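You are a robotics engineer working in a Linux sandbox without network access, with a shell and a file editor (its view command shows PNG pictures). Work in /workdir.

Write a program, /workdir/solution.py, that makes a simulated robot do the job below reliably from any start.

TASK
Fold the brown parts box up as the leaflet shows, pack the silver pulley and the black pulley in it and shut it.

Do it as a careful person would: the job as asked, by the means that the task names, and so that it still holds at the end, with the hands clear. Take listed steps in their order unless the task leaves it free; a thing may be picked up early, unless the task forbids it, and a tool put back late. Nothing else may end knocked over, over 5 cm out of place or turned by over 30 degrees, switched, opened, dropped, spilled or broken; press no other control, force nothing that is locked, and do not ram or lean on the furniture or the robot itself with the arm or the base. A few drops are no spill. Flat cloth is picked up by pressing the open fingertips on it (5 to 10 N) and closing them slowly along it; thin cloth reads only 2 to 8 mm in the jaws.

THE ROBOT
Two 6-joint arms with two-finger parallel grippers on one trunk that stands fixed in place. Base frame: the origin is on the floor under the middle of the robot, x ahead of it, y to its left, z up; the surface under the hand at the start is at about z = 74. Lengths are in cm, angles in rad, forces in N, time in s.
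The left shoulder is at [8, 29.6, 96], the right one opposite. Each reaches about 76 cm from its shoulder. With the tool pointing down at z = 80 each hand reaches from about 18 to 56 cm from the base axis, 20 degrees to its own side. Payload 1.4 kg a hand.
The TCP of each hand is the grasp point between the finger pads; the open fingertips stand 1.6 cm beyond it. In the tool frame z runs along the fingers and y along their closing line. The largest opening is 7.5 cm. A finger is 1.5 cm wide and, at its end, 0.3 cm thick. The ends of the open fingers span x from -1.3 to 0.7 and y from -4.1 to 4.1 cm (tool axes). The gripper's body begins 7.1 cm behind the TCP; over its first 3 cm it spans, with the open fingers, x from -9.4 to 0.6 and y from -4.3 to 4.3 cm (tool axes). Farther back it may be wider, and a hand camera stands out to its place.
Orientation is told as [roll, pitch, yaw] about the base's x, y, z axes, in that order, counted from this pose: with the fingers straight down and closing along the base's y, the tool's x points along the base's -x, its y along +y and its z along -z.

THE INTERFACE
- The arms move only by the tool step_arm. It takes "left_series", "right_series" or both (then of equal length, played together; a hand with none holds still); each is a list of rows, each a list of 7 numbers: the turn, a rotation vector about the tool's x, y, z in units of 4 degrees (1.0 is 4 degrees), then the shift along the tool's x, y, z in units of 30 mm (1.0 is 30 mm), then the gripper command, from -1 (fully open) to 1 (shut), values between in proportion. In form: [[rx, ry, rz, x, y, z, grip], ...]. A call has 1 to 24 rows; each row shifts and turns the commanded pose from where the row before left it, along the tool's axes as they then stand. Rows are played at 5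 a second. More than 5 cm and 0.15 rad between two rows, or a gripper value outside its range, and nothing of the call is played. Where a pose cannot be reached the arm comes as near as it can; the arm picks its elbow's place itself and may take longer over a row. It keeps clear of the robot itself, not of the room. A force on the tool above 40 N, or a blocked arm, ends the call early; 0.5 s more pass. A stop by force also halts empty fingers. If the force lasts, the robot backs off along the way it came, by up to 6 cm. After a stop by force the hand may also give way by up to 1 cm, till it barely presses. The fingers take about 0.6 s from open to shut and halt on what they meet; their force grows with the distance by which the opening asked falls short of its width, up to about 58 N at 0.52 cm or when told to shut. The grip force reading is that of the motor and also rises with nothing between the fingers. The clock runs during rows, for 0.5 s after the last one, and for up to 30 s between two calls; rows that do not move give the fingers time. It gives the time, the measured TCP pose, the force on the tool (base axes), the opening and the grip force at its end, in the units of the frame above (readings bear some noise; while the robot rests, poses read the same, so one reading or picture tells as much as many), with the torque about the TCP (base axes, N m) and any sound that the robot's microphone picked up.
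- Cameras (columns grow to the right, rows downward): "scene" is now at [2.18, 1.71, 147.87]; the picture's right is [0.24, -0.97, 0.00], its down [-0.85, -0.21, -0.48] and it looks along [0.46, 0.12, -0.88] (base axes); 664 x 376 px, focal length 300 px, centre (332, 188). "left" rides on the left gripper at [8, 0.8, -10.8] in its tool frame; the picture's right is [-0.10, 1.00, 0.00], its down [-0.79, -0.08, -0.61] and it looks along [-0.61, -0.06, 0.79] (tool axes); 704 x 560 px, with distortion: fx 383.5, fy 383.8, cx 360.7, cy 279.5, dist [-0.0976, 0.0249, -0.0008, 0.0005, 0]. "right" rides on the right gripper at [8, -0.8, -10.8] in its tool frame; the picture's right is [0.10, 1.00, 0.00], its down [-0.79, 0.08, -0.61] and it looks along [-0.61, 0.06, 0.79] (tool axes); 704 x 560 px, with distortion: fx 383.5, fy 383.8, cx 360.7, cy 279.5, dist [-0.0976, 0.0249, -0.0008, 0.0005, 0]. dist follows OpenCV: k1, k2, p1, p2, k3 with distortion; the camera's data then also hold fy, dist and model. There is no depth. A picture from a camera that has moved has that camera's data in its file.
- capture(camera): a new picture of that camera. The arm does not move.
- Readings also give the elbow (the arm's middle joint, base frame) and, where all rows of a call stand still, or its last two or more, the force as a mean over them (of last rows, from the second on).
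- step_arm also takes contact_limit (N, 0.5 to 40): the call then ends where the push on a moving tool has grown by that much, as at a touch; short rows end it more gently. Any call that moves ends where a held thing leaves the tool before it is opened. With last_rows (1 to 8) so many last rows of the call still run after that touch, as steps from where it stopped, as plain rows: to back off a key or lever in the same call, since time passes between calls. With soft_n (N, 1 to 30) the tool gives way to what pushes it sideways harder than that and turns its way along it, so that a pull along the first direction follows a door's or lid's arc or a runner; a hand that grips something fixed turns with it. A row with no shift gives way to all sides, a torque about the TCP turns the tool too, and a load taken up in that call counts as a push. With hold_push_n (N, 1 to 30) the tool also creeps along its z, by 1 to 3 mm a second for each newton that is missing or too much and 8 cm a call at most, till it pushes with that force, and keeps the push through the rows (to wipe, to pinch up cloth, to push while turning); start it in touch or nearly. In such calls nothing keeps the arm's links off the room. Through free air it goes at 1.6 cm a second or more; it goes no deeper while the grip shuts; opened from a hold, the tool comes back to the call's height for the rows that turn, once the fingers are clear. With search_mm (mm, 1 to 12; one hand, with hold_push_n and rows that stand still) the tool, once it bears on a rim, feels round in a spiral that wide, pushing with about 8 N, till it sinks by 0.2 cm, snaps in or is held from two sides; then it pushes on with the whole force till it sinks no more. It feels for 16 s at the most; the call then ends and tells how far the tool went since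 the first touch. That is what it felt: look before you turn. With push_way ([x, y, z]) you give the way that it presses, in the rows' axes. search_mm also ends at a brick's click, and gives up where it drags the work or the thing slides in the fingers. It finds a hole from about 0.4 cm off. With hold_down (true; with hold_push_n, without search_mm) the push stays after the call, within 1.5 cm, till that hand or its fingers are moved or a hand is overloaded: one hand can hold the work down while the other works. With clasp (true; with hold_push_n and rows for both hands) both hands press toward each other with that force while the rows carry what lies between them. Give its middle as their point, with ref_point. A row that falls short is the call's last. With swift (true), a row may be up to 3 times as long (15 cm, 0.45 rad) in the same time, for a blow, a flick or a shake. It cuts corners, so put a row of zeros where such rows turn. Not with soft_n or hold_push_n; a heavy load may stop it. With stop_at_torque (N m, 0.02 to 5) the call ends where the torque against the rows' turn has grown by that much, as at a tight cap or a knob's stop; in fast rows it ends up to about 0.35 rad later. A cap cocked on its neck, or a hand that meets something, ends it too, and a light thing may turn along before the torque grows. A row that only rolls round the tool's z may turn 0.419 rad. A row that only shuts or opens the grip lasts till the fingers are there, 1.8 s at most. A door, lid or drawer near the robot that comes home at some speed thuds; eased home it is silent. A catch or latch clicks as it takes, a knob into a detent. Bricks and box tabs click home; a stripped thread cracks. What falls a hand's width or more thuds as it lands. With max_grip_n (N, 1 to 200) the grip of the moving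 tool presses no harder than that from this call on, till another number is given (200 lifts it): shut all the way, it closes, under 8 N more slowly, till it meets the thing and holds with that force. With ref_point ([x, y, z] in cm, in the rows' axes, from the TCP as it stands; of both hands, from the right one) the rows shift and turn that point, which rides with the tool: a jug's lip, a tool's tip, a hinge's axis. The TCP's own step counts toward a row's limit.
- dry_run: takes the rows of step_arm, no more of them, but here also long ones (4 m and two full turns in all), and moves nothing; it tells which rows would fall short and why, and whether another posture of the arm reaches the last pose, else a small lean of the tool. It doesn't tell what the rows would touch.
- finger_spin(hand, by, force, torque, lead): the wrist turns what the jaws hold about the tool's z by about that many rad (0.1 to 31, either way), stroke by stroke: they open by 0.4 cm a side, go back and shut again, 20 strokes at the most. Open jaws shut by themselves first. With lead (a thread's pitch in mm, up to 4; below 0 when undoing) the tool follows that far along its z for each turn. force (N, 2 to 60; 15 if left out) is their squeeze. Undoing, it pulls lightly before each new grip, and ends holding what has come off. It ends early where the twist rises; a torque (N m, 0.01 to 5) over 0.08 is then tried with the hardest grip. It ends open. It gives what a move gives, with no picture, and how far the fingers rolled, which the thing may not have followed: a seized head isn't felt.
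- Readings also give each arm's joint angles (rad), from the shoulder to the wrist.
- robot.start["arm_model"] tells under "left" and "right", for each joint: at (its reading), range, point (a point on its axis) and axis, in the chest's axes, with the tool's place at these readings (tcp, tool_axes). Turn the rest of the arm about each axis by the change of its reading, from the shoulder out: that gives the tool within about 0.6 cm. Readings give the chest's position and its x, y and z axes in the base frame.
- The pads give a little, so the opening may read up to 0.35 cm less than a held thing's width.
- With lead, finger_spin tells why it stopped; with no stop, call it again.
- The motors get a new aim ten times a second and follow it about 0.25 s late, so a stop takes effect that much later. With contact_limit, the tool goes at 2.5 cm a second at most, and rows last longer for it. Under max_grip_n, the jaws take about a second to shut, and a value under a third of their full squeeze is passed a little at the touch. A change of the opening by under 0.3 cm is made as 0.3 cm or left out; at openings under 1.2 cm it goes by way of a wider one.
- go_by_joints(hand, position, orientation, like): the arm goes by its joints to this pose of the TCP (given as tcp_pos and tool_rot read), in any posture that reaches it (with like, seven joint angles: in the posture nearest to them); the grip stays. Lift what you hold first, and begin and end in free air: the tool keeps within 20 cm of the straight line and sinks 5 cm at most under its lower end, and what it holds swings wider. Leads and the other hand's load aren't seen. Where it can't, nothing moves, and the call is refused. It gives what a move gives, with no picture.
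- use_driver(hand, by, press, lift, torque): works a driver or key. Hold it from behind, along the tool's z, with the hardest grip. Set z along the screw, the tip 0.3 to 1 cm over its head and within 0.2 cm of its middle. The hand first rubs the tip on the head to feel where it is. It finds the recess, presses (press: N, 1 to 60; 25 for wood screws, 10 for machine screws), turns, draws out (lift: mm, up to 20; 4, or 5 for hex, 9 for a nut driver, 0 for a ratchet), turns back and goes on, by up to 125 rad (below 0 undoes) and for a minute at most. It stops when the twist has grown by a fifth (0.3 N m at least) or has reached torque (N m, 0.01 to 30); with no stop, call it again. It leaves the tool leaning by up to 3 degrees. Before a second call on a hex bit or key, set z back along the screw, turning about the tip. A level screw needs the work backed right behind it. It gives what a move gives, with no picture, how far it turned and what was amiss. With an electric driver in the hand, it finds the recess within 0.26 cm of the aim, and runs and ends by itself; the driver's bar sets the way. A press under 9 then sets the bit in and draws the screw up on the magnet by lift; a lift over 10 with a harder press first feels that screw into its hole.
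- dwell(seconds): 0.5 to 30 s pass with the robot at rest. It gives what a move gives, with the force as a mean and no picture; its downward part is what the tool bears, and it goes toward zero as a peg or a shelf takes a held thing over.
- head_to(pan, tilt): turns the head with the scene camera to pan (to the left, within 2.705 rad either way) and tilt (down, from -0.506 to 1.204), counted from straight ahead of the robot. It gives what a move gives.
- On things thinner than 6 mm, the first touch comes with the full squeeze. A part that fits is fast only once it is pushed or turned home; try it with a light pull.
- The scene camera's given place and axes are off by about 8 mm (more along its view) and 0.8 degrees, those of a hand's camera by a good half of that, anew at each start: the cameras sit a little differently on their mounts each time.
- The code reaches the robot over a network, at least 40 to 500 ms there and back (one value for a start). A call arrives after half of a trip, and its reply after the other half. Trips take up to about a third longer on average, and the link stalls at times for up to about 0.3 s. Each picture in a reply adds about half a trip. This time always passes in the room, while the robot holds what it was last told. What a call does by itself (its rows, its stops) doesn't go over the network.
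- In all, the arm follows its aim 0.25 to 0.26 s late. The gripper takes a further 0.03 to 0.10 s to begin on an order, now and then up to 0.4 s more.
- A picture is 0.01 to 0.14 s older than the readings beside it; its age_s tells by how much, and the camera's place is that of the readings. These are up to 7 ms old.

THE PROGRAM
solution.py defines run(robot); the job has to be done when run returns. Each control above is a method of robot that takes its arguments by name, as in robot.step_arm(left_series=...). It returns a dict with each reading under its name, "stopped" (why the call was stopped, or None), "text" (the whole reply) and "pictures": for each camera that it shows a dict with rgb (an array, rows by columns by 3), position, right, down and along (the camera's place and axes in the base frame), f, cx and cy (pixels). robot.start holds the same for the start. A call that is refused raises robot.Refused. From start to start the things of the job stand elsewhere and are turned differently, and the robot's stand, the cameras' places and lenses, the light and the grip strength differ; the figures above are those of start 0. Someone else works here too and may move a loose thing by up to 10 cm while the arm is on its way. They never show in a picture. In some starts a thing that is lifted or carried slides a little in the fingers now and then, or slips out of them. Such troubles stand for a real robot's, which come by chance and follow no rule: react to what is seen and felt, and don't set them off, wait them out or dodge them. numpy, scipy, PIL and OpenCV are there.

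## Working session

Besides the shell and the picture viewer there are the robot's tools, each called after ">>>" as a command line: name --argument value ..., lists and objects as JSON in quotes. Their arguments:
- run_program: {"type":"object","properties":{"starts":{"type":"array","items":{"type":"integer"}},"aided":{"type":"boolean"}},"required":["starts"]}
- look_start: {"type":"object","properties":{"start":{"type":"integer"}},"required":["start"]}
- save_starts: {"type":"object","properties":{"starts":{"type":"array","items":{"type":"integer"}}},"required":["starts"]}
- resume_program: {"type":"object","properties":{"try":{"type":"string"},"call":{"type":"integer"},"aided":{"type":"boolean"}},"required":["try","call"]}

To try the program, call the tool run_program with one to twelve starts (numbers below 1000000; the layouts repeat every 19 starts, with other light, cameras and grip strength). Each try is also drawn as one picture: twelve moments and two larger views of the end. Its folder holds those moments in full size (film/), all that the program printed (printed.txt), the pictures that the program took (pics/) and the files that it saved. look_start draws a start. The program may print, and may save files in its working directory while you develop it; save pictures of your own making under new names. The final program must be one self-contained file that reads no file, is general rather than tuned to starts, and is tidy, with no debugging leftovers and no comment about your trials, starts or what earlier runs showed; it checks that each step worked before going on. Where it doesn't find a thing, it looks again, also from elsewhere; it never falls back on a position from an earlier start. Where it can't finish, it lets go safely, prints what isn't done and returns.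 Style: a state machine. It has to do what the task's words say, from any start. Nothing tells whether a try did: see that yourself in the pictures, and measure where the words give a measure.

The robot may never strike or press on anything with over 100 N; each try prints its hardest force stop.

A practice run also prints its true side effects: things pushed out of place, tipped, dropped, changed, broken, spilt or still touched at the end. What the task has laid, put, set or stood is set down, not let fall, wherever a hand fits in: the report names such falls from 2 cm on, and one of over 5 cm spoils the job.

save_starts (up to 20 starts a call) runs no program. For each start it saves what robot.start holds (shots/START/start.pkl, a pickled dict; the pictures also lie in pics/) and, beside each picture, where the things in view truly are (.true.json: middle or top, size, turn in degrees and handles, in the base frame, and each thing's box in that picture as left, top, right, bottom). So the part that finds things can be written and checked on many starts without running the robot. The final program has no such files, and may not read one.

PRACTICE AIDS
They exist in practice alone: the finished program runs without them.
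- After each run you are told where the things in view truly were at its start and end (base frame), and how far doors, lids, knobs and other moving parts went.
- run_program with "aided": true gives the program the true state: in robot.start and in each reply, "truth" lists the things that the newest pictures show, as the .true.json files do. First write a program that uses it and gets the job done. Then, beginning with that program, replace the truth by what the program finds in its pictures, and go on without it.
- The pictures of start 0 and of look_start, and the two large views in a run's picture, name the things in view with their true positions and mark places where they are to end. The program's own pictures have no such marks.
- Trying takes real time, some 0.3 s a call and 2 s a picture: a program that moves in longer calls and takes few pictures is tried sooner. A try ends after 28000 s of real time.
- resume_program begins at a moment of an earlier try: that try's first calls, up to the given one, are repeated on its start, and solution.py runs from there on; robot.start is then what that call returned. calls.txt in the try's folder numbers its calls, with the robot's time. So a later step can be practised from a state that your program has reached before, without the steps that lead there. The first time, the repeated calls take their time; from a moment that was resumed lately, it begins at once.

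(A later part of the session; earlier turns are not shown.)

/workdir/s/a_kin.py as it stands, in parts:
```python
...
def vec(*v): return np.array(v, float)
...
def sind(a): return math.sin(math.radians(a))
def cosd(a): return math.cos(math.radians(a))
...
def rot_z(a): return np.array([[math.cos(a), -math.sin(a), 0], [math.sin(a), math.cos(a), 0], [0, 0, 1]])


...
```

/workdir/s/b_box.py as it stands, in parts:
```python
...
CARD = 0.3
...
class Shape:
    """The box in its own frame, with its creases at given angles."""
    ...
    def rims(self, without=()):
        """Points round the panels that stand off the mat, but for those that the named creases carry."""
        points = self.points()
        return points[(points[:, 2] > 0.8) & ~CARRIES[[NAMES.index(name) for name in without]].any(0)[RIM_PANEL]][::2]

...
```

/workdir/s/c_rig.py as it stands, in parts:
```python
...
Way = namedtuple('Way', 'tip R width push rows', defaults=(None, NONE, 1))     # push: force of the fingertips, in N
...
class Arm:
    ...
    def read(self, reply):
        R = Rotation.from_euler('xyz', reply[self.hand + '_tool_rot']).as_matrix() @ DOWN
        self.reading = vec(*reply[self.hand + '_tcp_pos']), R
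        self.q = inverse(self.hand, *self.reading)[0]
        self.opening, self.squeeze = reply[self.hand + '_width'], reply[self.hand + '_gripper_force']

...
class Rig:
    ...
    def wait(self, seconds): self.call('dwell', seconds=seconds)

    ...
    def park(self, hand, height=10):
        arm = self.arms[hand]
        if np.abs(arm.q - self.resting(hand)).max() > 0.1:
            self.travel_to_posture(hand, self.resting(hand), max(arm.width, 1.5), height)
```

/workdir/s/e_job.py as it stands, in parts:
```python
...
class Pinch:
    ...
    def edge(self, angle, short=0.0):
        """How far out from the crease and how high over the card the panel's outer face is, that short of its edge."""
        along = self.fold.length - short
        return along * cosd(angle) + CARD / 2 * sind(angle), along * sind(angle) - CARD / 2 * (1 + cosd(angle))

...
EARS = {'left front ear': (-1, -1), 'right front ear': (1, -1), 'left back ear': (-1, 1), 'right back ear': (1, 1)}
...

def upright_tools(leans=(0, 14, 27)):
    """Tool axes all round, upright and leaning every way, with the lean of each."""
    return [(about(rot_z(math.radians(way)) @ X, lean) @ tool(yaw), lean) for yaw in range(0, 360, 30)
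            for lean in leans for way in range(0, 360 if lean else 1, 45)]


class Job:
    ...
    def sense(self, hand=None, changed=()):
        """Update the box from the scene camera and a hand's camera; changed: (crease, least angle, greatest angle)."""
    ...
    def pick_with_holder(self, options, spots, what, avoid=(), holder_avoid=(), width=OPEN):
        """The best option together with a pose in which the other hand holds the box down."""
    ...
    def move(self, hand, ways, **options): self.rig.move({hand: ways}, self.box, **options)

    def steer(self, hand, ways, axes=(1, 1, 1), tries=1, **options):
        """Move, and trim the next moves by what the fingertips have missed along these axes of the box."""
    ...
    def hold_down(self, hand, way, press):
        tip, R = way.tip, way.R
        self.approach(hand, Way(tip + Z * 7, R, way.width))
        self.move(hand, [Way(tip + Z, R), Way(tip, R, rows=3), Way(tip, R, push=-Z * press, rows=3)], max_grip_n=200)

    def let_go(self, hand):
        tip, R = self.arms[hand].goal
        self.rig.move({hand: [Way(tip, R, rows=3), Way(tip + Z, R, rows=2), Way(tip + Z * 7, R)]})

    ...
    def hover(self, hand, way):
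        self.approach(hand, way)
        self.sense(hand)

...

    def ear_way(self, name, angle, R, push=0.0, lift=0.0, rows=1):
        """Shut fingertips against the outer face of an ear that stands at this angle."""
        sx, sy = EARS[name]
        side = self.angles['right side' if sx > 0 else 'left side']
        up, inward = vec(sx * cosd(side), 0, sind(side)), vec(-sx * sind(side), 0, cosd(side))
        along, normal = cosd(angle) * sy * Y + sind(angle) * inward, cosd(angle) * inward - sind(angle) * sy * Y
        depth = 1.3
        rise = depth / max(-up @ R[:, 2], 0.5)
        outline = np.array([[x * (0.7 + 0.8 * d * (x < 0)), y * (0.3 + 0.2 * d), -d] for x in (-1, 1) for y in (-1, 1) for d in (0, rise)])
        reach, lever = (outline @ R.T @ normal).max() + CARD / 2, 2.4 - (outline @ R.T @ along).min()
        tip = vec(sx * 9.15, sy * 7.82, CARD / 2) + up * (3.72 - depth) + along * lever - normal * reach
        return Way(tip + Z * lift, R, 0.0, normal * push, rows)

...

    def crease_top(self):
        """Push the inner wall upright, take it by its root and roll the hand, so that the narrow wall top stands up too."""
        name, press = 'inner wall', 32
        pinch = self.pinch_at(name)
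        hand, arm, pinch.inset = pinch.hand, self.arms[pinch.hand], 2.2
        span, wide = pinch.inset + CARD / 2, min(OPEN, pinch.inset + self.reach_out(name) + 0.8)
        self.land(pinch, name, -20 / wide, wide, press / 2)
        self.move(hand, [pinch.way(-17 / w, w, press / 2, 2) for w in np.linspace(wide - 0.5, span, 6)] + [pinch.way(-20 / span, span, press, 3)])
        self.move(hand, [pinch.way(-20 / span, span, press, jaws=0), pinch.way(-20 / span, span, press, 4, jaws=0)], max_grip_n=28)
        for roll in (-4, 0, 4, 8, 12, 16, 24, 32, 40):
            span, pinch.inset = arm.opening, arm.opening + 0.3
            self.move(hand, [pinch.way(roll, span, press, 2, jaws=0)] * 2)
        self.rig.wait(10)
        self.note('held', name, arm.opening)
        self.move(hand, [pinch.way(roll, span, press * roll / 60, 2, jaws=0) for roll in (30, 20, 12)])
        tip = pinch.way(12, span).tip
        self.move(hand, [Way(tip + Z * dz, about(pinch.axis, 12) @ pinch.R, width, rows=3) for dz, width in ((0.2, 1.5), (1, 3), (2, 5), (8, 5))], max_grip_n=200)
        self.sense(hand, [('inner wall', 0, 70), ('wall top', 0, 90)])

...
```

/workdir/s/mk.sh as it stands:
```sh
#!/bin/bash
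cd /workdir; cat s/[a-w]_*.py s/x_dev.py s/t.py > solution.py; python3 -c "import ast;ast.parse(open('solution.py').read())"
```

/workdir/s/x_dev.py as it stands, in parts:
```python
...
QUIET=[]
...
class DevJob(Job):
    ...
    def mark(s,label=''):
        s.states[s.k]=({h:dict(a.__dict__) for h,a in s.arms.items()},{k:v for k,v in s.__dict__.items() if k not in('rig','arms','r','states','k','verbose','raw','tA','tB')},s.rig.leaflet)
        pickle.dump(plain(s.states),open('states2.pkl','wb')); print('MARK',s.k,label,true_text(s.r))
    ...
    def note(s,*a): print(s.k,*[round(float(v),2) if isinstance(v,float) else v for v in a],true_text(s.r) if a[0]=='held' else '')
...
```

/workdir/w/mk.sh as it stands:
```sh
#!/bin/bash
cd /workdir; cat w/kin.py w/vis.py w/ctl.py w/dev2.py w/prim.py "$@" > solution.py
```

>>> resume_program --try "087_start6" --call 263 --aided true

```text
start 6: the program crashed; ended at 1249 s after 196 calls; force stops 1, the hardest at 40 N; side effects: pk box roll is still touched; pk box inner is still touched; picture: runs/088_start6/film.png
truly, at the start (base frame, cm): brown parts box middle [34.8, 3.3, 74.1], turned -19.0 degrees; silver pulley middle [51.8, -10.0, 75.3], turned 134.0 degrees; brown parts box inside top [34.9, 3.5, 74.3], turned -19.0 degrees; black pulley middle [29.3, -18.9, 75.3], turned 109.0 degrees; brown parts box left back ear middle [27.6, 16.4, 74.1], turned to 0.0 degrees (shut 90.0, open 0.0); brown parts box back wall middle [38.1, 12.9, 74.1], turned to -0.0 degrees (shut 90.0, open 0.0); brown parts box left side middle [24.3, 6.9, 74.1], turned to 0.0 degrees (shut 90.0, open 0.0); brown parts box left lid wing middle [31.7, 25.5, 74.1], turned to 0.0 degrees (shut 90.0, open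 0.0); brown parts box lid middle [41.2, 22.0, 74.1], turned to 0.0 degrees (shut 90.0, open 0.0); brown parts box inner wall middle [30.1, -10.5, 74.1], turned to 0.0 degrees (shut 90.0, open 0.0); brown parts box right back ear middle [48.6, 9.3, 74.1], turned to 0.0 degrees (shut 90.0, open 0.0); brown parts box left front ear middle [21.0, -2.8, 74.1], turned to 0.0 degrees (shut 90.0, open 0.0); brown parts box wall top middle [30.8, -8.4, 74.1], turned to 0.0 degrees (shut 90.0, open 0.0); brown parts box front wall middle [31.6, -6.3, 74.1], turned to -0.0 degrees (shut 90.0, open 0.0); brown parts box right side middle [45.3, -0.3, 74.1], turned to 0.0 degrees (shut 90.0, open 0.0); brown parts box right lid wing middle [50.9, 19.0, 74.1], turned to 0.0 degrees (shut 90.0, open 0.0)
truly, at the end (base frame, cm): brown parts box middle [41.7, 16.6, 74.2], turned -3.0 degrees; silver pulley middle [51.8, -10.0, 75.3], turned 134.0 degrees; brown parts box inside top [41.7, 16.8, 74.3], turned -3.0 degrees; black pulley middle [29.3, -18.9, 75.3], turned 109.0 degrees; brown parts box inner wall middle [41.1, 5.1, 76.5], turned to 55.9 degrees (shut 90.0, open 0.0); brown parts box front wall middle [41.2, 6.5, 74.2], turned to 0.3 degrees (shut 90.0, open 0.0); brown parts box wall top middle [41.1, 4.4, 74.5], turned to 60.0 degrees (shut 90.0, open 0.0); brown parts box right front ear middle [51.6, 6.3, 76.1], turned to -35.0 degrees (shut 90.0, open 0.0); brown parts box left front ear middle [31.7, 6.9, 76.1], turned to 2.7 degrees (shut 90.0, open 0.0); brown parts box right side middle [50.7, 16.2, 76.1], turned to 92.3 degrees (shut 90.0, open 0.0); brown parts box left side middle [32.1, 17.1, 76.1], turned to 76.6 degrees (shut 90.0, open 0.0); brown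 parts box back wall middle [42.2, 26.8, 74.2], turned to -0.0 degrees (shut 90.0, open 0.0); brown parts box right back ear middle [51.0, 26.2, 76.1], turned to 4.6 degrees (shut 90.0, open 0.0); brown parts box left back ear middle [32.7, 27.1, 76.1], turned to 4.1 degrees (shut 90.0, open 0.0); leaflet middle [71.7, 10.3, 87.3], turned -97.0 degrees; brown parts box lid middle [42.6, 36.3, 74.2], turned to 0.0 degrees (shut 90.0, open 0.0)
truly, parts that move: brown parts box left back ear turns from 90 (shut) to 0 (open) degrees: 0 at the start, -71.7 to 28.8 on the way, 4.1 at the end; brown parts box back wall turns from 90 (shut) to 0 (open) degrees: -0 at the start, -4.1 to 1.6 on the way, -0 at the end; brown parts box left side turns from 90 (shut) to 0 (open) degrees: 0 at the start, 0 to 160.4 on the way, 76.6 at the end; brown parts box left lid wing turns from 90 (shut) to 0 (open) degrees: 0 at the start, 0 to 0.1 on the way, 0.1 at the end; brown parts box lid turns from 90 (shut) to 0 (open) degrees: 0 at the start, 0 to 2.8 on the way, 0 at the end; brown parts box inner wall turns from 90 (shut) to 0 (open) degrees: 0 at the start, 0 to 99.3 on the way, 55.9 at the end; brown parts box right back ear turns from 90 (shut) to 0 (open) degrees: 0 at the start, -35.4 to 35.5 on the way, 4.6 at the end; brown parts box left front ear turns from 90 (shut) to 0 (open) degrees: 0 at the start, -71.2 to 17.2 on the way, 2.7 at the end
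2 0.05] 280/0.50 251/0.49 FW=6 BAD FW 6 true 0
MARK 433 front wall LS=76 RS=92 LFE=3 RFE=-35 LBE=4 RBE=5 WT=53 IW=56 B(41.8,16.2,74.2,-2.0,0)
433 pinch front wall left [ 1.5  -8.16  0.3 ] 0.0 
  see 436 left [ 0.24  0.24 -0.01] 294/0.47 260/0.48 BAD FW 6 true 0
440 held front wall 0.0 LS=76 RS=92 LFE=3 RFE=-35 LBE=4 RBE=5 WT=97 IW=88 B(41.8,15.9,74.2,-2.0,0)
  see 443 left [0.16 0.17 0.  ] 284/0.48 265/0.47 FW=7 BAD FW 7 true 0
MARK 443 front wall LS=76 RS=92 LFE=3 RFE=-35 LBE=4 RBE=5 WT=54 IW=56 B(41.8,16.3,74.2,-2.0,0)
443 pinch front wall left [ 1.5  -8.16  0.3 ] 0.0 
450 held front wall 1.05 LS=76 RS=92 LFE=3 RFE=-35 LBE=4 RBE=5 WT=96 IW=85 B(41.8,15.9,74.2,-2.0,0)
  see 453 left [0.14 0.13 0.01] 282/0.49 261/0.47 FW=6 BAD FW 6 true 0
MARK 453 front wall LS=76 RS=92 LFE=3 RFE=-35 LBE=4 RBE=5 WT=54 IW=56 B(41.9,16.2,74.2,-2.0,0)
453 pinch front wall left [ 1.5  -8.16  0.3 ] 0.0 
  see 456 left [0.09 0.12 0.03] 300/0.46 261/0.46 BAD FW 6 true 0
   NOTE 459 stopped in row 1 (left hand): the force on the tool passed its limit at 40 N (the readings are from after the stop); the commanded pose is now the measured one
Traceback (most recent call last):
  File "solution.py", line 1116, in run
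    j.crease('front wall',30,80)
    ~~~~~~~~^^^^^^^^^^^^^^^^^^^^
  File "solution.py", line 905, in crease
    self.bite(name)
    ~~~~~~~~~^^^^^^
  File "solution.py", line 847, in bite
    self.move(hand, [pinch.way(dip, span, press, jaws=0), pinch.way(dip, span, press, 4, jaws=0)], max_grip_n=25)
    ~~~~~~~~~^^^^^^^^^^^^^^^^^^^^^^^^^^^^^^^^^^^^^^^^^^^^^^^^^^^^^^^^^^^^^^^^^^^^^^^^^^^^^^^^^^^^^^^^^^^^^^^^^^^^
  File "solution.py", line 748, in move
    def move(self, hand, ways, **options): self.rig.move({hand: ways}, self.box, **options)
                                           ~~~~~~~~~~~~~^^^^^^^^^^^^^^^^^^^^^^^^^^^^^^^^^^^
  File "solution.py", line 324, in move
    self.play(tracks, **options)
    ~~~~~~~~~^^^^^^^^^^^^^^^^^^^
  File "solution.py", line 348, in play
    raise Setback(f'the move was cut short ({reply["stopped"] or "out of reach"})')
<run_path>.Setback: the move was cut short (stopped in row 1 (left hand): the force on the tool passed its limit at 40 N (the readings are from after the stop); the commanded pose is now the measured one)
```

```bash
cd /workdir; head -60 runs/088_start6/printed.txt | cut -c1-230
```

```text
263 pair the left front ear 0.27 0.27 0.3 
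263 ear right left [ 0.  20.   0.3] [ 0.  0. -1.] [-1.  0.  0.] 
  see 269 right [ 0.02 -0.08 -0.08] 323/0.53 306/0.53 BAD FL 95 true 100
271 held left front ear LS=116 LFE=17 LBE=-37 RBE=-35 FW=-8 WT=2 IW=4 B(40.5,9.3,74.4,-3.0,2)
  see 275 right [ 0.19 -0.25 -0.02] 366/0.66 487/0.53 LFE=4 BAD FL 94 true 100
MARK 275 left front ear LS=95 LFE=4 LBE=-37 RBE=-35 B(40.5,9.3,74.2,-3.0,0)
275 pair the right front ear 0.26 0.26 0.3 
275 ear right left [ 0.  20.   0.3] [ 0.17  0.17 -0.97] [-0.86  0.51 -0.06] 
  see 281 right [ 0.25 -0.04 -0.16] 169/0.44 473/0.58 BAD RFE 7 true -35 BAD FL 94 true 100
283 held right front ear RS=88 RFE=-36 LBE=-37 RBE=-35 B(40.5,9.3,74.2,-3.0,0)
  see 287 right [ 0.28 -0.28  0.16] 242/0.56 540/0.56 RFE=97 BAD RFE 97 true -36 BAD FL 94 true 100
MARK 287 right front ear RS=88 LFE=4 RFE=-36 LBE=-37 B(40.5,9.3,74.2,-3.0,0)
287 pair the left back ear 0.3 0.3 0.3 
287 ear left right [  0.  -12.    0.3] [ 0.  0. -1.] [-0.5  -0.87  0.  ] 
295 held left back ear LS=100 RS=88 LFE=4 RFE=-36 LBE=29 RBE=-35 BW=-4 LID=3 B(40.5,8.8,74.2,-3.0,1)
  see 299 left [-0.15  0.6  -0.28] 283/0.59 452/0.58 LBE=6
MARK 299 left back ear LS=95 RS=88 LFE=4 RFE=-36 LBE=4 RBE=-35 B(40.7,8.9,74.2,-4.0,0)
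299 pair the right back ear 0.27 0.27 0.29 
299 ear left right [  0.   -12.     0.45] [ 0.  0. -1.] [-0. -1.  0.] 
307 held right back ear LS=95 RS=99 LFE=4 RFE=-36 LBE=4 RBE=36 BW=-4 LID=2 B(40.7,8.7,74.3,-4.0,1)
  see 311 left [-0.14  0.48 -0.18] 276/0.39 507/0.54 RBE=6
MARK 311 right back ear LS=95 RS=93 LFE=4 RFE=-35 LBE=4 RBE=5 B(40.7,8.7,74.2,-4.0,0)
311 pinch inner wall left [ -3.   -12.73   0.3 ] 0.0 
320 held inner wall 3.63 LS=91 RS=93 LFE=4 RFE=-35 RBE=5 WT=6 IW=30 B(40.7,8.7,74.2,-4.0,0)
  see 323 left [ 0.3  -0.02  0.05] 224/0.69 331/0.61 IW=15 WT=-3
MARK 323 inner wall LS=91 RS=93 LFE=4 RFE=-35 RBE=5 IW=12 B(40.7,8.9,74.2,-4.0,0)
323 pinch inner wall left [ -3.   -12.73   0.3 ] 0.0 
330 held inner wall LS=79 RS=93 LFE=5 RFE=-35 RBE=5 WT=10 IW=41 B(40.9,9.9,74.2,-4.0,0)
  see 333 left [0.3  0.03 0.01] 257/0.49 236/0.67 IW=20 WT=-1 BAD LS 84 true 79
MARK 333 inner wall LS=79 RS=93 LFE=4 RFE=-35 LBE=4 RBE=5 IW=20 B(41.0,10.1,74.2,-4.0,0)
333 pinch inner wall left [ -3.   -12.73   0.3 ] 0.0 
340 held inner wall LS=76 RS=92 LFE=4 RFE=-35 LBE=4 RBE=5 IW=23 B(41.2,11.4,74.2,-4.0,0)
  see 343 left [0.27 0.02 0.03] 252/0.62 215/0.74 IW=16 WT=7
MARK 343 inner wall LS=76 RS=92 LFE=4 RFE=-35 LBE=4 RBE=5 IW=23 B(41.2,12.1,74.2,-4.0,0)
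343 pinch inner wall left [ -1.5  -12.73   0.3 ] 0.0 
350 held inner wall LS=72 RS=92 LFE=4 RFE=-35 LBE=4 RBE=5 WT=8 IW=54 B(41.5,13.1,74.2,-4.0,0)
  see 353 left [0.23 0.09 0.01] 255/0.51 220/0.75 IW=24 WT=4
MARK 353 inner wall LS=76 RS=92 LFE=4 RFE=-35 LBE=4 RBE=5 IW=28 B(41.5,13.3,74.2,-4.0,0)
353 pinch inner wall left [  0.   -12.73   0.3 ] 0.0 
360 held inner wall LS=70 RS=92 LFE=5 RFE=-35 RBE=5 WT=6 IW=60 B(41.6,13.9,74.2,-4.0,0)
  see 363 left [ 0.27  0.06 -0.04] 218/0.57 245/0.73 IW=22 WT=10
MARK 363 inner wall LS=76 RS=92 LFE=4 RFE=-35 LBE=4 RBE=5 IW=33 B(41.6,14.1,74.2,-4.0,0)
363 pinch inner wall left [  0.   -12.73   0.3 ] 0.0 
379 held inner wall 0.23 LS=76 RS=92 LFE=3 RFE=-35 LBE=4 RBE=5 WT=36 IW=93 B(41.7,14.1,74.2,-4.0,0)
  see 383 left [ 0.27  0.1  -0.12] 267/0.42 365/0.55 IW=70 WT=1
MARK 383 top LS=76 RS=92 LFE=3 RFE=-35 LBE=4 RBE=5 WT=18 IW=54 B(41.4,15.0,74.2,-3.0,0)
383 pinch front wall left [ 1.5  -8.16  0.3 ] 0.0 
390 held front wall 1.2 LS=76 RS=92 LFE=3 RFE=-35 LBE=4 RBE=5 WT=80 IW=99 B(41.4,14.5,74.2,-3.0,0)
  see 393 left [0.01 0.08 0.28] 333/0.31 299/0.63 FW=11 BAD FW 11 true 0 BAD WT 19 true 40 BAD IW 55 true 56
MARK 393 front wall LS=76 RS=92 LFE=3 RFE=-35 LBE=4 RBE=5 WT=40 IW=56 B(41.4,15.0,74.2,-2.0,0)
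393 pinch front wall left [ 0.   -8.16  0.3 ] 0.0 
  see 396 left [0.1  0.11 0.16] 390/0.31 239/0.62 BAD LS 72 true 76
400 held front wall 0.84 LS=76 RS=92 LFE=3 RFE=-35 LBE=4 RBE=5 WT=94 IW=89 B(41.4,14.7,74.2,-2.0,0)
  see 403 left [0.15 0.07 0.14] 375/0.34 244/0.66 FW=2 BAD LS 72 true 76 BAD WT 38 true 50 BAD IW 56 true 56
MARK 403 front wall LS=76 RS=92 LFE=3 RFE=-35 LBE=4 RBE=5 WT=50 IW=56 B(41.5,15.3,74.2,-2.0,0)
403 pinch front wall left [ 1.5  -8.16  0.3 ] 0.0 
410 held front wall 0.0 LS=76 RS=92 LFE=3 RFE=-35 LBE=4 RBE=5 WT=92 IW=93 B(41.5,15.1,74.2,-2.0,0)
  see 413 left [ 0.18  0.13 -0.03] 270/0.47 257/0.47 FW=4 BAD FW 4 true 0
MARK 413 front wall LS=76 RS=92 LFE=3 RFE=-35 LBE=4 RBE=5 WT=52 IW=56 B(41.5,15.3,74.2,-2.0,0)
413 pinch front wall left [ 1.5  -8.16  0.3 ] 0.0 
```

```bash
cd /workdir; python3 - <<'E'
s=open('s/e_job.py').read()
a=s.index("    def ear_way("); b=s.index("    def crease_top(")
s=s[:a]+'''    def ear_touch(self, name, angle, R):
        """Where shut fingertips lie against the outer face of an ear at this angle, the ear's normal, and by how much
        the fingers bulge toward the ear's upper edge. Pushed high up, an ear takes its side wall along and jams on the floor."""
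        sx, sy = EARS[name]
        side = min(self.angles['right side' if sx > 0 else 'left side'], 90)
        up, inward = vec(sx * cosd(side), 0, sind(side)), vec(-sx * sind(side), 0, cosd(side))
        along, normal = cosd(angle) * sy * Y + sind(angle) * inward, cosd(angle) * inward - sind(angle) * sy * Y
        depth = np.interp(angle, (30, 140), (2.8, 1.7))
        end, top = (np.array([[x * (0.7 + 0.8 * d * (x < 0)), y * (0.3 + 0.2 * d), -d] for x in (-1, 1) for y in (-1, 1)]) @ R.T
                    for d in (0, depth / max(-up @ R[:, 2], 0.5)))
        lead, bulge = (end @ normal).max(), (top @ normal).max()
        tip = (vec(sx * 9.15, sy * 7.82, CARD / 2) + up * (3.72 - depth) + along * (2.6 - (end @ along).min())
               - normal * (max(lead, bulge) + CARD / 2))
        return tip, normal, bulge - lead

    def fold_ear(self, name, angle, seconds=10):
        def way(R, at, push=0.0, lift=0.0, rows=1):
            tip, normal, _ = self.ear_touch(name, at, R)
            return Way(tip + Z * lift, R, 0.0, normal * push, rows)
        start = -65 if self.angles[name] < 20 else self.angles[name] - 35
        options = [(hand, [way(R, a, lift=dz) for a, dz in ((start, 6), (start, 0), (50, 0), (angle, 0))],
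                    0.002 * lean + 0.05 * sum(max(0, self.ear_touch(name, a, R)[2] + 0.1) for a in (-20, 10, 40)))
                   for hand in SIGN for R, lean in upright_tools()]
        spots = ((0, 20), (0, 14), (0, 4)) if EARS[name][1] < 0 else ((0, -12), (0, -4))
        i, (holder, hold) = self.pick_with_holder(options, spots, 'the ' + name, holder_avoid=Shape(self.angles).rims())
        hand, R = options[i][0], options[i][1][0].R
        self.note('ear', hand, holder, hold.tip, R[:, 2], R[:, 0], options[i][2])
        self.rig.park(hand)
        self.hold_down(holder, hold, 12)
        self.hover(hand, way(R, start, lift=6))
        self.steer(hand, [way(R, start, rows=5)], max_grip_n=200)
        for stage in np.array_split(np.linspace(start, angle, 21), 3):
            self.move(hand, [way(R, a, 0.9) for a in stage])
        self.move(hand, [way(R, angle, 0.9, rows=2)])
        self.rig.wait(seconds)
        self.note('held', name)
        self.move(hand, [way(R, a) for a in np.linspace(angle, 0.6 * angle - 15, 7)] + [way(R, 0.6 * angle - 15, lift=6)])
        self.let_go(holder)
        self.sense(hand, [(name, -50, 115)])

'''+s[b:]
open('s/e_job.py','w').write(s)
E
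cat > s/t.py <<'E'
def run(robot):
    j=DevJob(robot,'087',263); QUIET[:]='FL',
    j.angles['right front ear']=-35
    for name in EARS: j.verbose=True; j.fold_ear(name,140); j.mark(name)
E
sh s/mk.sh
```

```text
(no output)
```

>>> resume_program --try "087_start6" --call 263 --aided true

```text
start 6: the program ran to its end; ended at 915 s after 66 calls; force stops 0; side effects: none; picture: runs/089_start6/film.png
truly, at the start (base frame, cm): brown parts box middle [34.8, 3.3, 74.1], turned -19.0 degrees; silver pulley middle [51.8, -10.0, 75.3], turned 134.0 degrees; brown parts box inside top [34.9, 3.5, 74.3], turned -19.0 degrees; black pulley middle [29.3, -18.9, 75.3], turned 109.0 degrees; brown parts box left back ear middle [27.6, 16.4, 74.1], turned to 0.0 degrees (shut 90.0, open 0.0); brown parts box back wall middle [38.1, 12.9, 74.1], turned to -0.0 degrees (shut 90.0, open 0.0); brown parts box left side middle [24.3, 6.9, 74.1], turned to 0.0 degrees (shut 90.0, open 0.0); brown parts box left lid wing middle [31.7, 25.5, 74.1], turned to 0.0 degrees (shut 90.0, open 0.0); brown parts box lid middle [41.2, 22.0, 74.1], turned to 0.0 degrees (shut 90.0, open 0.0); brown parts box inner wall middle [30.1, -10.5, 74.1], turned to 0.0 degrees (shut 90.0, open 0.0); brown parts box right back ear middle [48.6, 9.3, 74.1], turned to 0.0 degrees (shut 90.0, open 0.0); brown parts box left front ear middle [21.0, -2.8, 74.1], turned to 0.0 degrees (shut 90.0, open 0.0); brown parts box wall top middle [30.8, -8.4, 74.1], turned to 0.0 degrees (shut 90.0, open 0.0); brown parts box front wall middle [31.6, -6.3, 74.1], turned to -0.0 degrees (shut 90.0, open 0.0); brown parts box right side middle [45.3, -0.3, 74.1], turned to 0.0 degrees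 (shut 90.0, open 0.0); brown parts box right lid wing middle [50.9, 19.0, 74.1], turned to 0.0 degrees (shut 90.0, open 0.0)
truly, at the end (base frame, cm): brown parts box middle [40.6, 9.2, 74.2], turned -4.0 degrees; silver pulley middle [51.8, -10.0, 75.3], turned 134.0 degrees; brown parts box inside top [40.6, 9.4, 74.3], turned -4.0 degrees; black pulley middle [29.3, -18.9, 75.3], turned 109.0 degrees; brown parts box right back ear middle [48.3, 17.2, 76.2], turned to 72.7 degrees (shut 90.0, open 0.0); brown parts box wall top middle [39.8, -3.2, 74.2], turned to -0.0 degrees (shut 90.0, open 0.0); brown parts box front wall middle [39.9, -0.9, 74.2], turned to 0.0 degrees (shut 90.0, open 0.0); brown parts box inner wall middle [39.6, -5.4, 74.1], turned to 0.0 degrees (shut 90.0, open 0.0); brown parts box back wall middle [41.3, 19.3, 74.2], turned to -0.0 degrees (shut 90.0, open 0.0); brown parts box right front ear middle [46.9, 0.7, 76.2], turned to 84.1 degrees (shut 90.0, open 0.0); brown parts box left front ear middle [31.1, -0.4, 76.1], turned to 4.2 degrees (shut 90.0, open 0.0); brown parts box right side middle [49.9, 8.6, 76.1], turned to 87.1 degrees (shut 90.0, open 0.0); brown parts box right lid wing middle [52.1, 28.4, 74.2], turned to 0.1 degrees (shut 90.0, open 0.0); brown parts box lid middle [42.0, 28.9, 74.1], turned to 0.0 degrees (shut 90.0, open 0.0); brown parts box left side middle [31.7, 9.8, 76.1], turned to 94.8 degrees (shut 90.0, open 0.0); brown parts box left back ear middle [32.5, 19.8, 76.1], turned to 4.4 degrees (shut 90.0, open 0.0)
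truly, parts that move: brown parts box left back ear turns from 90 (shut) to 0 (open) degrees: 0 at the start, -36.7 to 27.3 on the way, 4.4 at the end; brown parts box back wall turns from 90 (shut) to 0 (open) degrees: -0 at the start, -4.3 to 1.1 on the way, -0 at the end; brown parts box left side turns from 90 (shut) to 0 (open) degrees: 0 at the start, 0 to 102.1 on the way, 94.8 at the end; brown parts box left lid wing turns from 90 (shut) to 0 (open) degrees: 0 at the start, 0 to 0.1 on the way, 0.1 at the end; brown parts box lid turns from 90 (shut) to 0 (open) degrees: 0 at the start, -0.1 to 3.4 on the way, 0 at the end; brown parts box inner wall turns from 90 (shut) to 0 (open) degrees: 0 at the start, 0 to 1.4 on the way, 0 at the end; brown parts box right back ear turns from 90 (shut) to 0 (open) degrees: 0 at the start, -35.4 to 123.4 on the way, 72.7 at the end; brown parts box left front ear turns from 90 (shut) to 0 (open) degrees: 0 at the start, -36.5 to 32.3 on the way, 4.2 at the end
=102 RS=84 LFE=4 RFE=84 LBE=27 BW=-4 LID=3 B(40.5,9.2,74.3,-3.0,1)
  310 l to [-6.9  11.27  7.46] err [-0.26  0.01 -0.49] [ 0.1  0.4 -0.1] w0.0 g39.2 LS=95 RS=84 LFE=4 RFE=84 LBE=4 B(40.6,9.2,74.2,-4.0,0)
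  311 r to [  0.75 -12.19   7.62] err [-0.26 -0.19 -0.45] [-0.1  0.3 -0. ] w7.5 g0.1 LS=95 RS=84 LFE=4 RFE=84 LBE=4 B(40.6,9.2,74.2,-4.0,0)
  see 313 left [-0.32  0.23 -0.18] 331/0.36 401/0.58 LBE=3 BAD FL 93 true 100
MARK 313 left back ear LS=95 RS=84 LFE=4 RFE=84 LBE=4 B(40.6,9.2,74.2,-4.0,0)
313 pair the right back ear 0.13 0.13 0.3 
313 ear left right [  0.  -12.    0.3] [ 0.17 -0.17 -0.97] [-0.99 -0.01 -0.17] 0.17 
  314 l to [-12.95  32.02  26.15] err [-0.   -0.01 -0.46] [-0.2  0.1 -0.7] w1.5 g0.1 LS=95 RS=84 LFE=4 RFE=84 LBE=4 RBE=-35 B(40.6,9.2,74.2,-4.0,0)
  315 r to [  0.  -12.    7.3] err [-0.02 -0.06  0.21] [ 0.1 -0.2 -0.6] w7.5 g0.0 LS=95 RS=84 LFE=4 RFE=84 LBE=4 RBE=-35 B(40.6,9.2,74.2,-4.0,0)
  316 r to [  0.  -12.    0.3] err [-0.13 -0.15 -0.26] [-0.4  0.2  0.1] w7.5 g0.0 LS=95 RS=84 LFE=4 RFE=84 LBE=4 RBE=-35 B(40.6,9.2,74.2,-4.0,0)
  317 l to [13.11  7.42  6.66] err [-0.29  0.42  0.03] [0.4 0.3 0.1] w0.0 g44.6 LS=95 RS=84 LFE=4 RFE=84 LBE=4 RBE=-35 B(40.6,9.2,74.2,-4.0,0)
  see 319 left [ 0.32  0.17 -0.15] 262/0.36 458/0.62
  320 l to [13.09  7.43  0.71] err [0.15 0.12 0.23] [ 0.  -0.5  0.1] w0.0 g44.6 LS=95 RS=84 LFE=4 RFE=84 RBE=-35 B(40.6,9.2,74.2,-4.0,0)
  321 l to [11.05 10.66  0.9 ] err [-0.61 -0.3  -0.65] [ 0.2  1.4 -0.2] w0.0 g44.4 LS=95 RS=89 LFE=4 RFE=84 LBE=4 B(40.6,9.2,74.2,-4.0,0)
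  322 l to [6.56 9.98 1.7 ] err [-0.06 -0.29 -0.5 ] [-0.6  0.2 -0. ] w0.0 g44.4 LS=95 RS=92 LFE=4 RFE=84 LBE=4 RBE=63 B(40.6,9.2,74.2,-4.0,0)
  323 l to [6.05 6.31 2.46] err [ 0.02  0.97 -0.52] [ 1.1 -0.5  0.5] w0.0 g44.0 LS=95 RS=88 LFE=4 RFE=84 LBE=4 RBE=120 FW=2 B(40.6,9.2,74.4,-4.0,2)
  324 l to [6.05 6.31 2.46] err [ 0.04  0.98 -0.49] [ 1.1 -0.5  0.5] w0.0 g44.5 LS=95 RS=88 LFE=4 RFE=84 LBE=4 RBE=121 FW=2 B(40.6,9.2,74.4,-4.0,2)
325 held right back ear LS=95 RS=88 LFE=4 RFE=84 LBE=4 RBE=123 FW=2 B(40.6,9.2,74.4,-4.0,2)
  326 l to [6.53 9.93 7.71] err [-0.15 -0.03 -0.67] [0.5 0.3 0. ] w0.0 g44.5 LS=95 RS=87 LFE=4 RFE=84 LBE=4 RBE=73 B(40.6,9.2,74.2,-4.0,0)
  327 r to [ -0.53 -11.95   7.45] err [-0.07 -0.29 -0.39] [-0.2  0.4 -0.2] w7.5 g0.1 LS=95 RS=87 LFE=4 RFE=84 LBE=4 RBE=73 B(40.6,9.2,74.2,-4.0,0)
  see 329 left [ 0.23  0.35 -0.18] 274/0.43 482/0.52 RBE=73
MARK 329 right back ear LS=95 RS=87 LFE=4 RFE=84 LBE=4 RBE=73 B(40.6,9.2,74.2,-4.0,0)
```

```bash
cd /workdir; grep -v " to \[.* 7\.\| to \[.* 25" runs/089_start6/printed.txt | cut -c1-190 | head -36
```

```text
263 pair the left front ear 0.1 0.1 0.3 
263 ear right left [ 0.  20.   0.3] [-0.17  0.17 -0.97] [ 0.48 -0.85 -0.23] 0.19 
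  266 l to [-0.  20.   0.3] err [ 0.05  0.06 -0.21] [ 0.5 -0.2 -0.4] w7.5 g0.1 LS=95 RS=93 LFE=-36 RFE=-35 LBE=-37 RBE=-35 B(40.4,9.2,74.2,-4.0,0)
  see 269 right [-0.41  0.11  0.05] 308/0.51 241/0.50 BAD FL 95 true 100 BAD RS 97 true 93
  270 r to [-12.49  -7.65   1.07] err [-0.01  0.21  0.29] [ 0.1 -0.1 -0.1] w0.0 g44.5 LS=95 LFE=-36 LBE=-37 RBE=-35 B(40.4,9.2,74.2,-4.0,0)
  271 r to [-11.12 -11.04   1.07] err [ 0.33 -0.   -0.14] [-0.  -0.8  0. ] w0.0 g44.2 LS=95 LFE=-7 LBE=-37 RBE=-35 B(40.4,9.2,74.2,-4.0,0)
  272 r to [ -6.88 -11.07   1.45] err [-1.05  0.01 -0.13] [0.4 1.4 0.4] w0.0 g44.5 LS=97 LFE=29 LBE=-37 RBE=-35 FW=-2 B(40.4,9.2,74.2,-3.0,0)
  273 r to [-5.72 -6.63  2.17] err [-2.23 -4.23 -0.46] [-7.9  4.9 -1.1] w0.0 g44.5 LS=99 LFE=32 LBE=-37 RBE=-35 FW=-4 B(40.5,9.3,74.3,-3.0,1)
  274 r to [-5.72 -6.63  2.17] err [-2.23 -4.21 -0.44] [-7.9  4.9 -1.1] w0.0 g45.1 LS=99 LFE=32 LBE=-37 RBE=-35 FW=-4 B(40.5,9.3,74.3,-3.0,1)
275 held left front ear LS=99 LFE=32 LBE=-37 RBE=-35 FW=-4 B(40.5,9.3,74.3,-3.0,1)
  see 279 right [-0.22 -0.1   0.04] 422/0.55 495/0.50 LFE=4 BAD FL 94 true 100
MARK 279 left front ear LS=95 LFE=4 LBE=-37 RBE=-35 B(40.5,9.3,74.2,-3.0,0)
279 pair the right front ear 0.13 0.13 0.3 
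279 ear right left [ 0.  20.   0.3] [ 0.17  0.17 -0.97] [-0.51  0.86  0.06] 0.16 
  282 l to [ 0.  20.   0.3] err [ 0.04  0.12 -0.22] [ 0.5 -0.4 -0. ] w7.5 g0.1 LS=95 RS=92 LFE=4 RFE=-35 LBE=-37 RBE=-35 B(40.5,9.3,74.2,-3.0,0)
  see 286 right [ 0.13 -0.09  0.11] 117/0.73 490/0.55 BAD FL 94 true 100
  287 r to [13.54 -6.33  1.07] err [ 0.15 -0.02  0.44] [ 0.  -0.3 -0.3] w0.0 g44.5 RS=92 RFE=-35 LBE=-37 RBE=-35 B(40.5,9.3,74.2,-3.0,0)
  288 r to [ 11.11 -11.06   1.07] err [-0.82  0.14 -0.63] [-0.3  1.2  0.4] w0.0 g44.7 RS=92 RFE=7 LBE=-37 RBE=-35 B(40.5,9.3,74.2,-3.0,0)
  289 r to [ 6.69 -9.75  1.45] err [-0.08 -0.16 -0.48] [ 0.   0.1 -0.2] w0.0 g44.9 RS=92 RFE=64 LBE=-37 RBE=-35 B(40.5,9.3,74.2,-3.0,0)
  290 r to [ 6.58 -5.62  2.17] err [ 0.22 -0.13 -0.1 ] [ 0.4 -0.8 -0.2] w0.0 g43.9 RS=85 RFE=140 LBE=-37 RBE=-35 B(40.5,9.3,74.2,-3.0,0)
  291 r to [ 6.58 -5.62  2.17] err [ 0.25 -0.03  0.03] [ 0.5 -0.8 -0.1] w0.0 g44.2 RS=84 RFE=141 LBE=-37 RBE=-35 B(40.5,9.3,74.2,-3.0,0)
292 held right front ear RS=84 RFE=141 LBE=-37 RBE=-35 B(40.5,9.3,74.2,-3.0,0)
  294 l to [-0.03 20.07  6.98] err [-0.19  0.08 -0.36] [0.1 0.4 0. ] w7.5 g0.1 RS=84 LFE=4 RFE=84 LBE=-37 B(40.5,9.3,74.2,-3.0,0)
  see 296 right [ 0.14 -0.37  0.15] 224/0.62 564/0.52 RFE=84 BAD FL 93 true 100
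MARK 296 right front ear RS=84 LFE=4 RFE=84 LBE=-37 B(40.5,9.3,74.2,-3.0,0)
296 pair the left back ear 0.2 0.2 0.3 
296 ear left right [  0.  -12.    0.3] [ 0.  0. -1.] [0.5  0.87 0.  ] 0.1 
  299 r to [  0.  -12.    0.3] err [-0.11 -0.22 -0.23] [-0.4  0.2 -0. ] w7.5 g0.1 LS=95 RS=84 LFE=4 RFE=84 LBE=-37 RBE=-35 B(40.5,9.3,74.2,-3.0,0)
  see 303 left [-0.51 -0.08 -0.25] 234/0.64 222/0.69 BAD FL 94 true 100
  304 l to [-12.22   8.24   1.07] err [-0.01 -0.04  0.15] [-0.1 -0.2  0.2] w0.0 g39.6 LS=95 RS=84 LFE=4 RFE=84 LBE=-37 B(40.5,9.3,74.2,-3.0,0)
  305 l to [-10.61  11.09   1.07] err [ 0.42 -0.08  0.01] [-0.2 -1.4 -0. ] w0.0 g39.0 LS=95 RS=84 LFE=4 RFE=84 LBE=-5 B(40.5,9.3,74.2,-3.0,0)
  306 l to [-6.94 11.28  1.45] err [-1.08 -0.04 -0.28] [-0.2  1.9 -0.3] w0.0 g39.2 LS=98 RS=84 LFE=4 RFE=84 LBE=27 BW=-2 B(40.5,9.3,74.2,-3.0,0)
  307 l to [-5.38  6.91  2.17] err [-2.96  2.96 -0.3 ] [5.5 5.3 1.4] w0.0 g38.8 LS=102 RS=84 LFE=4 RFE=84 LBE=27 BW=-4 LID=3 B(40.5,9.2,74.3,-3.0,1)
  308 l to [-5.38  6.91  2.17] err [-2.96  2.96 -0.32] [5.5 5.3 1.4] w0.0 g39.0 LS=102 RS=84 LFE=4 RFE=84 LBE=27 BW=-4 LID=3 B(40.5,9.2,74.3,-3.0,1)
309 held left back ear LS=102 RS=84 LFE=4 RFE=84 LBE=27 BW=-4 LID=3 B(40.5,9.2,74.3,-3.0,1)
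  see 313 left [-0.32  0.23 -0.18] 331/0.36 401/0.58 LBE=3 BAD FL 93 true 100
```

```bash
cd /workdir; python3 - <<'E'
s=open('s/e_job.py').read()
a=s.index("    def ear_touch("); b=s.index("    def crease_top(")
s=s[:a]+'''    def fold_ear(self, name, goal, seconds=10):
        """Sweep an ear round with the shut fingertips, and hold it there."""
        side = min(self.angles[name.split()[0] + ' side'], 90)
        start = -65 if self.angles[name] < 20 else self.angles[name] - 35
        sweeps = [Sweep(name, side, hand, R, follow, lean) for hand in SIGN for R, lean in upright_tools((0, 14)) for follow in (0.3, 0.7)]
        options = [(s.hand, [s.way(start, lift=6)] + [s.way(a) for a in (start, 50, goal)], s.penalty(goal)) for s in sweeps]
        spots = ((0, 20), (0, 14), (0, 4)) if EARS[name][1] < 0 else ((0, -12), (0, -4))
        i, (holder, hold) = self.pick_with_holder(options, spots, 'the ' + name, holder_avoid=Shape(self.angles).rims())
        hand, way = sweeps[i].hand, sweeps[i].way
        self.note('ear', hand, holder, hold.tip, sweeps[i].R[:, 2], sweeps[i].R[:, 0], sweeps[i].follow, options[i][2])
        self.rig.park(hand)
        self.hold_down(holder, hold, 12)
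        self.hover(hand, way(start, lift=6))
        self.steer(hand, [way(start, rows=5)], max_grip_n=200)
        for stage in np.array_split(np.linspace(start, goal, 28), 4):
            self.steer(hand, [way(a, 0.7) for a in stage], axes=(0.6, 0.6, 0.6))
        self.move(hand, [way(goal, 0.7, rows=2)])
        self.rig.wait(seconds)
        self.note('held', name)
        self.move(hand, [way(a, low=True) for a in np.linspace(goal, 0.6 * goal - 20, 8)] + [way(0.6 * goal - 20, lift=6)])
        self.let_go(holder)
        self.sense(hand, [(name, -50, 115)])

'''+s[b:]
s=s.replace('''def upright_tools(''','''class Sweep:
    """Shut fingertips against the outer face of an ear. An ear that is pushed high up takes its side wall along and
    jams on the floor, so they start low, lift it over the first part of its way and bring it down again at the end."""

    def __init__(self, name, side, hand, R, follow, lean):
        (self.sx, self.sy), self.hand, self.R, self.follow, self.lean = EARS[name], hand, R, follow, lean
        self.up, self.inward = vec(self.sx * cosd(side), 0, sind(side)), vec(-self.sx * sind(side), 0, cosd(side))

    def touch(self, angle, height):
        """Fingertips, tool axes, the ear's normal, and how much farther the fingers stand out at its upper edge than at their end."""
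        R = rot_z(math.radians(self.sx * self.sy * self.follow * (angle - 30))) @ self.R
        along, normal = cosd(angle) * self.sy * Y + sind(angle) * self.inward, cosd(angle) * self.inward - sind(angle) * self.sy * Y
        end, top = (np.array([[x * (0.7 + 0.8 * d * (x < 0)), y * (0.3 + 0.2 * d), -d] for x in (-1, 1) for y in (-1, 1)]) @ R.T
                    for d in (0, 3.9 - height))
        lead, bulge = (end @ normal).max(), (top @ normal).max()
        tip = vec(self.sx * 9.15, self.sy * 7.82, 0) + self.up * height + along * (3 - (end @ along).min())
        return tip - normal * (max(lead, bulge) + CARD / 2), R, normal, bulge - lead

    def way(self, angle, push=0.0, lift=0.0, rows=1, low=False):
        tip, R, normal, _ = self.touch(angle, 1.1 if low else np.interp(angle, (-25, 45, 95, 135), (1, 2.2, 2.2, 1.3)))
        return Way(tip + Z * lift, R, 0.0, normal * push, rows)

    def penalty(self, goal):
        return 0.001 * self.lean + sum(weight * max(0, self.touch(angle, 1.3)[3] + 0.15) for angle, weight in ((0, 0.1), (25, 0.1), (goal, 0.04)))


def upright_tools(''')
open('s/e_job.py','w').write(s)
E
cat > s/t.py <<'E'
def run(robot):
    j=DevJob(robot,'087',263); QUIET[:]='FL',
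    j.angles['right front ear']=-35
    for name in EARS: j.verbose=True; j.fold_ear(name,140); j.mark(name)
E
sed -i 's/if s.verbose and name==.step_arm.: s.show(\*\[h for h in SIGN if h+._series. in kw\])/if s.verbose and name=="step_arm": s.show(*[h for h in SIGN if h+"_series" in kw and s.box.into(s.arms[h].goal[0])[2]<5.9 and not (s.arms[h].width==OPEN and s.verbose==2)])/' s/x_dev.py; sed -i 's/j.verbose=True/j.verbose=2/' s/t.py
sh s/mk.sh
```

```text
(no output)
```

>>> resume_program --try "087_start6" --call 263 --aided true

```text
start 6: the program crashed; ended at 745 s after 0 calls; force stops 0; side effects: none; picture: runs/090_start6/film.png
truly, at the start (base frame, cm): brown parts box middle [34.8, 3.3, 74.1], turned -19.0 degrees; silver pulley middle [51.8, -10.0, 75.3], turned 134.0 degrees; brown parts box inside top [34.9, 3.5, 74.3], turned -19.0 degrees; black pulley middle [29.3, -18.9, 75.3], turned 109.0 degrees; brown parts box left back ear middle [27.6, 16.4, 74.1], turned to 0.0 degrees (shut 90.0, open 0.0); brown parts box back wall middle [38.1, 12.9, 74.1], turned to -0.0 degrees (shut 90.0, open 0.0); brown parts box left side middle [24.3, 6.9, 74.1], turned to 0.0 degrees (shut 90.0, open 0.0); brown parts box left lid wing middle [31.7, 25.5, 74.1], turned to 0.0 degrees (shut 90.0, open 0.0); brown parts box lid middle [41.2, 22.0, 74.1], turned to 0.0 degrees (shut 90.0, open 0.0); brown parts box inner wall middle [30.1, -10.5, 74.1], turned to 0.0 degrees (shut 90.0, open 0.0); brown parts box right back ear middle [48.6, 9.3, 74.1], turned to 0.0 degrees (shut 90.0, open 0.0); brown parts box left front ear middle [21.0, -2.8, 74.1], turned to 0.0 degrees (shut 90.0, open 0.0); brown parts box wall top middle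 [30.8, -8.4, 74.1], turned to 0.0 degrees (shut 90.0, open 0.0); brown parts box front wall middle [31.6, -6.3, 74.1], turned to -0.0 degrees (shut 90.0, open 0.0); brown parts box right side middle [45.3, -0.3, 74.1], turned to 0.0 degrees (shut 90.0, open 0.0); brown parts box right lid wing middle [50.9, 19.0, 74.1], turned to 0.0 degrees (shut 90.0, open 0.0)
truly, at the end (base frame, cm): brown parts box middle [40.4, 9.2, 74.2], turned -4.0 degrees; silver pulley middle [51.8, -10.0, 75.3], turned 134.0 degrees; brown parts box inside top [40.4, 9.4, 74.3], turned -4.0 degrees; brown parts box left side middle [31.4, 9.8, 76.1], turned to 94.7 degrees (shut 90.0, open 0.0); brown parts box left front ear middle [29.4, 0.1, 76.2], turned to -36.5 degrees (shut 90.0, open 0.0); brown parts box back wall middle [41.0, 19.3, 74.2], turned to -0.0 degrees (shut 90.0, open 0.0); brown parts box lid middle [41.6, 28.9, 74.1], turned to 0.0 degrees (shut 90.0, open 0.0); brown parts box right back ear middle [51.3, 18.2, 76.1], turned to -35.4 degrees (shut 90.0, open 0.0); brown parts box left back ear middle [30.7, 19.5, 76.2], turned to -36.7 degrees (shut 90.0, open 0.0); brown parts box right lid wing middle [51.8, 28.5, 74.2], turned to 0.1 degrees (shut 90.0, open 0.0); brown parts box lid flap middle [42.1, 36.3, 75.7], turned to 100.2 degrees (shut 90.0, open 0.0); brown parts box left lid wing middle [31.5, 29.8, 74.2], turned to 0.1 degrees (shut 90.0, open 0.0); brown parts box front wall middle [39.8, -0.9, 74.2], turned to -0.0 degrees (shut 90.0, open 0.0); brown parts box wall top middle [39.6, -3.2, 74.1], turned to 0.0 degrees (shut 90.0, open 0.0); brown parts box right side middle [49.4, 8.7, 76.1], turned to 92.6 degrees (shut 90.0, open 0.0); brown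 parts box inner wall middle [39.5, -5.4, 74.2], turned to 0.0 degrees (shut 90.0, open 0.0)
truly, parts that move: brown parts box left back ear turns from 90 (shut) to 0 (open) degrees: 0 at the start, -36.7 to 0 on the way, -36.7 at the end; brown parts box back wall turns from 90 (shut) to 0 (open) degrees: -0 at the start, -0 to -0 on the way, -0 at the end; brown parts box left side turns from 90 (shut) to 0 (open) degrees: 0 at the start, 0 to 94.7 on the way, 94.7 at the end; brown parts box left lid wing turns from 90 (shut) to 0 (open) degrees: 0 at the start, 0 to 0.1 on the way, 0.1 at the end; brown parts box lid turns from 90 (shut) to 0 (open) degrees: 0 at the start, 0 to 0 on the way, 0 at the end; brown parts box inner wall turns from 90 (shut) to 0 (open) degrees: 0 at the start, 0 to 0 on the way, 0 at the end; brown parts box right back ear turns from 90 (shut) to 0 (open) degrees: 0 at the start, -35.4 to 0 on the way, -35.4 at the end; brown parts box left front ear turns from 90 (shut) to 0 (open) degrees: 0 at the start, -36.5 to 0 on the way, -36.5 at the end
Traceback (most recent call last):
  File "solution.py", line 1129, in run
    for name in EARS: j.verbose=2; j.fold_ear(name,140); j.mark(name)
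                                   ~~~~~~~~~~^^^^^^^^^^
  File "solution.py", line 977, in fold_ear
    i, (holder, hold) = self.pick_with_holder(options, spots, 'the ' + name, holder_avoid=Shape(self.angles).rims())
                        ~~~~~~~~~~~~~~~~~~~~~^^^^^^^^^^^^^^^^^^^^^^^^^^^^^^^^^^^^^^^^^^^^^^^^^^^^^^^^^^^^^^^^^^^^^^^
  File "solution.py", line 767, in pick_with_holder
    raise Setback(f'the hands cannot work together at {what}')
<run_path>.Setback: the hands cannot work together at the left front ear
```

```bash
cd /workdir; cut -c1-150 runs/090_start6/printed.txt | head -24
```

```text
Traceback (most recent call last):
  File "solution.py", line 1129, in run
    for name in EARS: j.verbose=2; j.fold_ear(name,140); j.mark(name)
                                   ~~~~~~~~~~^^^^^^^^^^
  File "solution.py", line 977, in fold_ear
    i, (holder, hold) = self.pick_with_holder(options, spots, 'the ' + name, holder_avoid=Shape(self.angles).rims())
                        ~~~~~~~~~~~~~~~~~~~~~^^^^^^^^^^^^^^^^^^^^^^^^^^^^^^^^^^^^^^^^^^^^^^^^^^^^^^^^^^^^^^^^^^^^^^^
  File "solution.py", line 767, in pick_with_holder
    raise Setback(f'the hands cannot work together at {what}')
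<run_path>.Setback: the hands cannot work together at the left front ear
```

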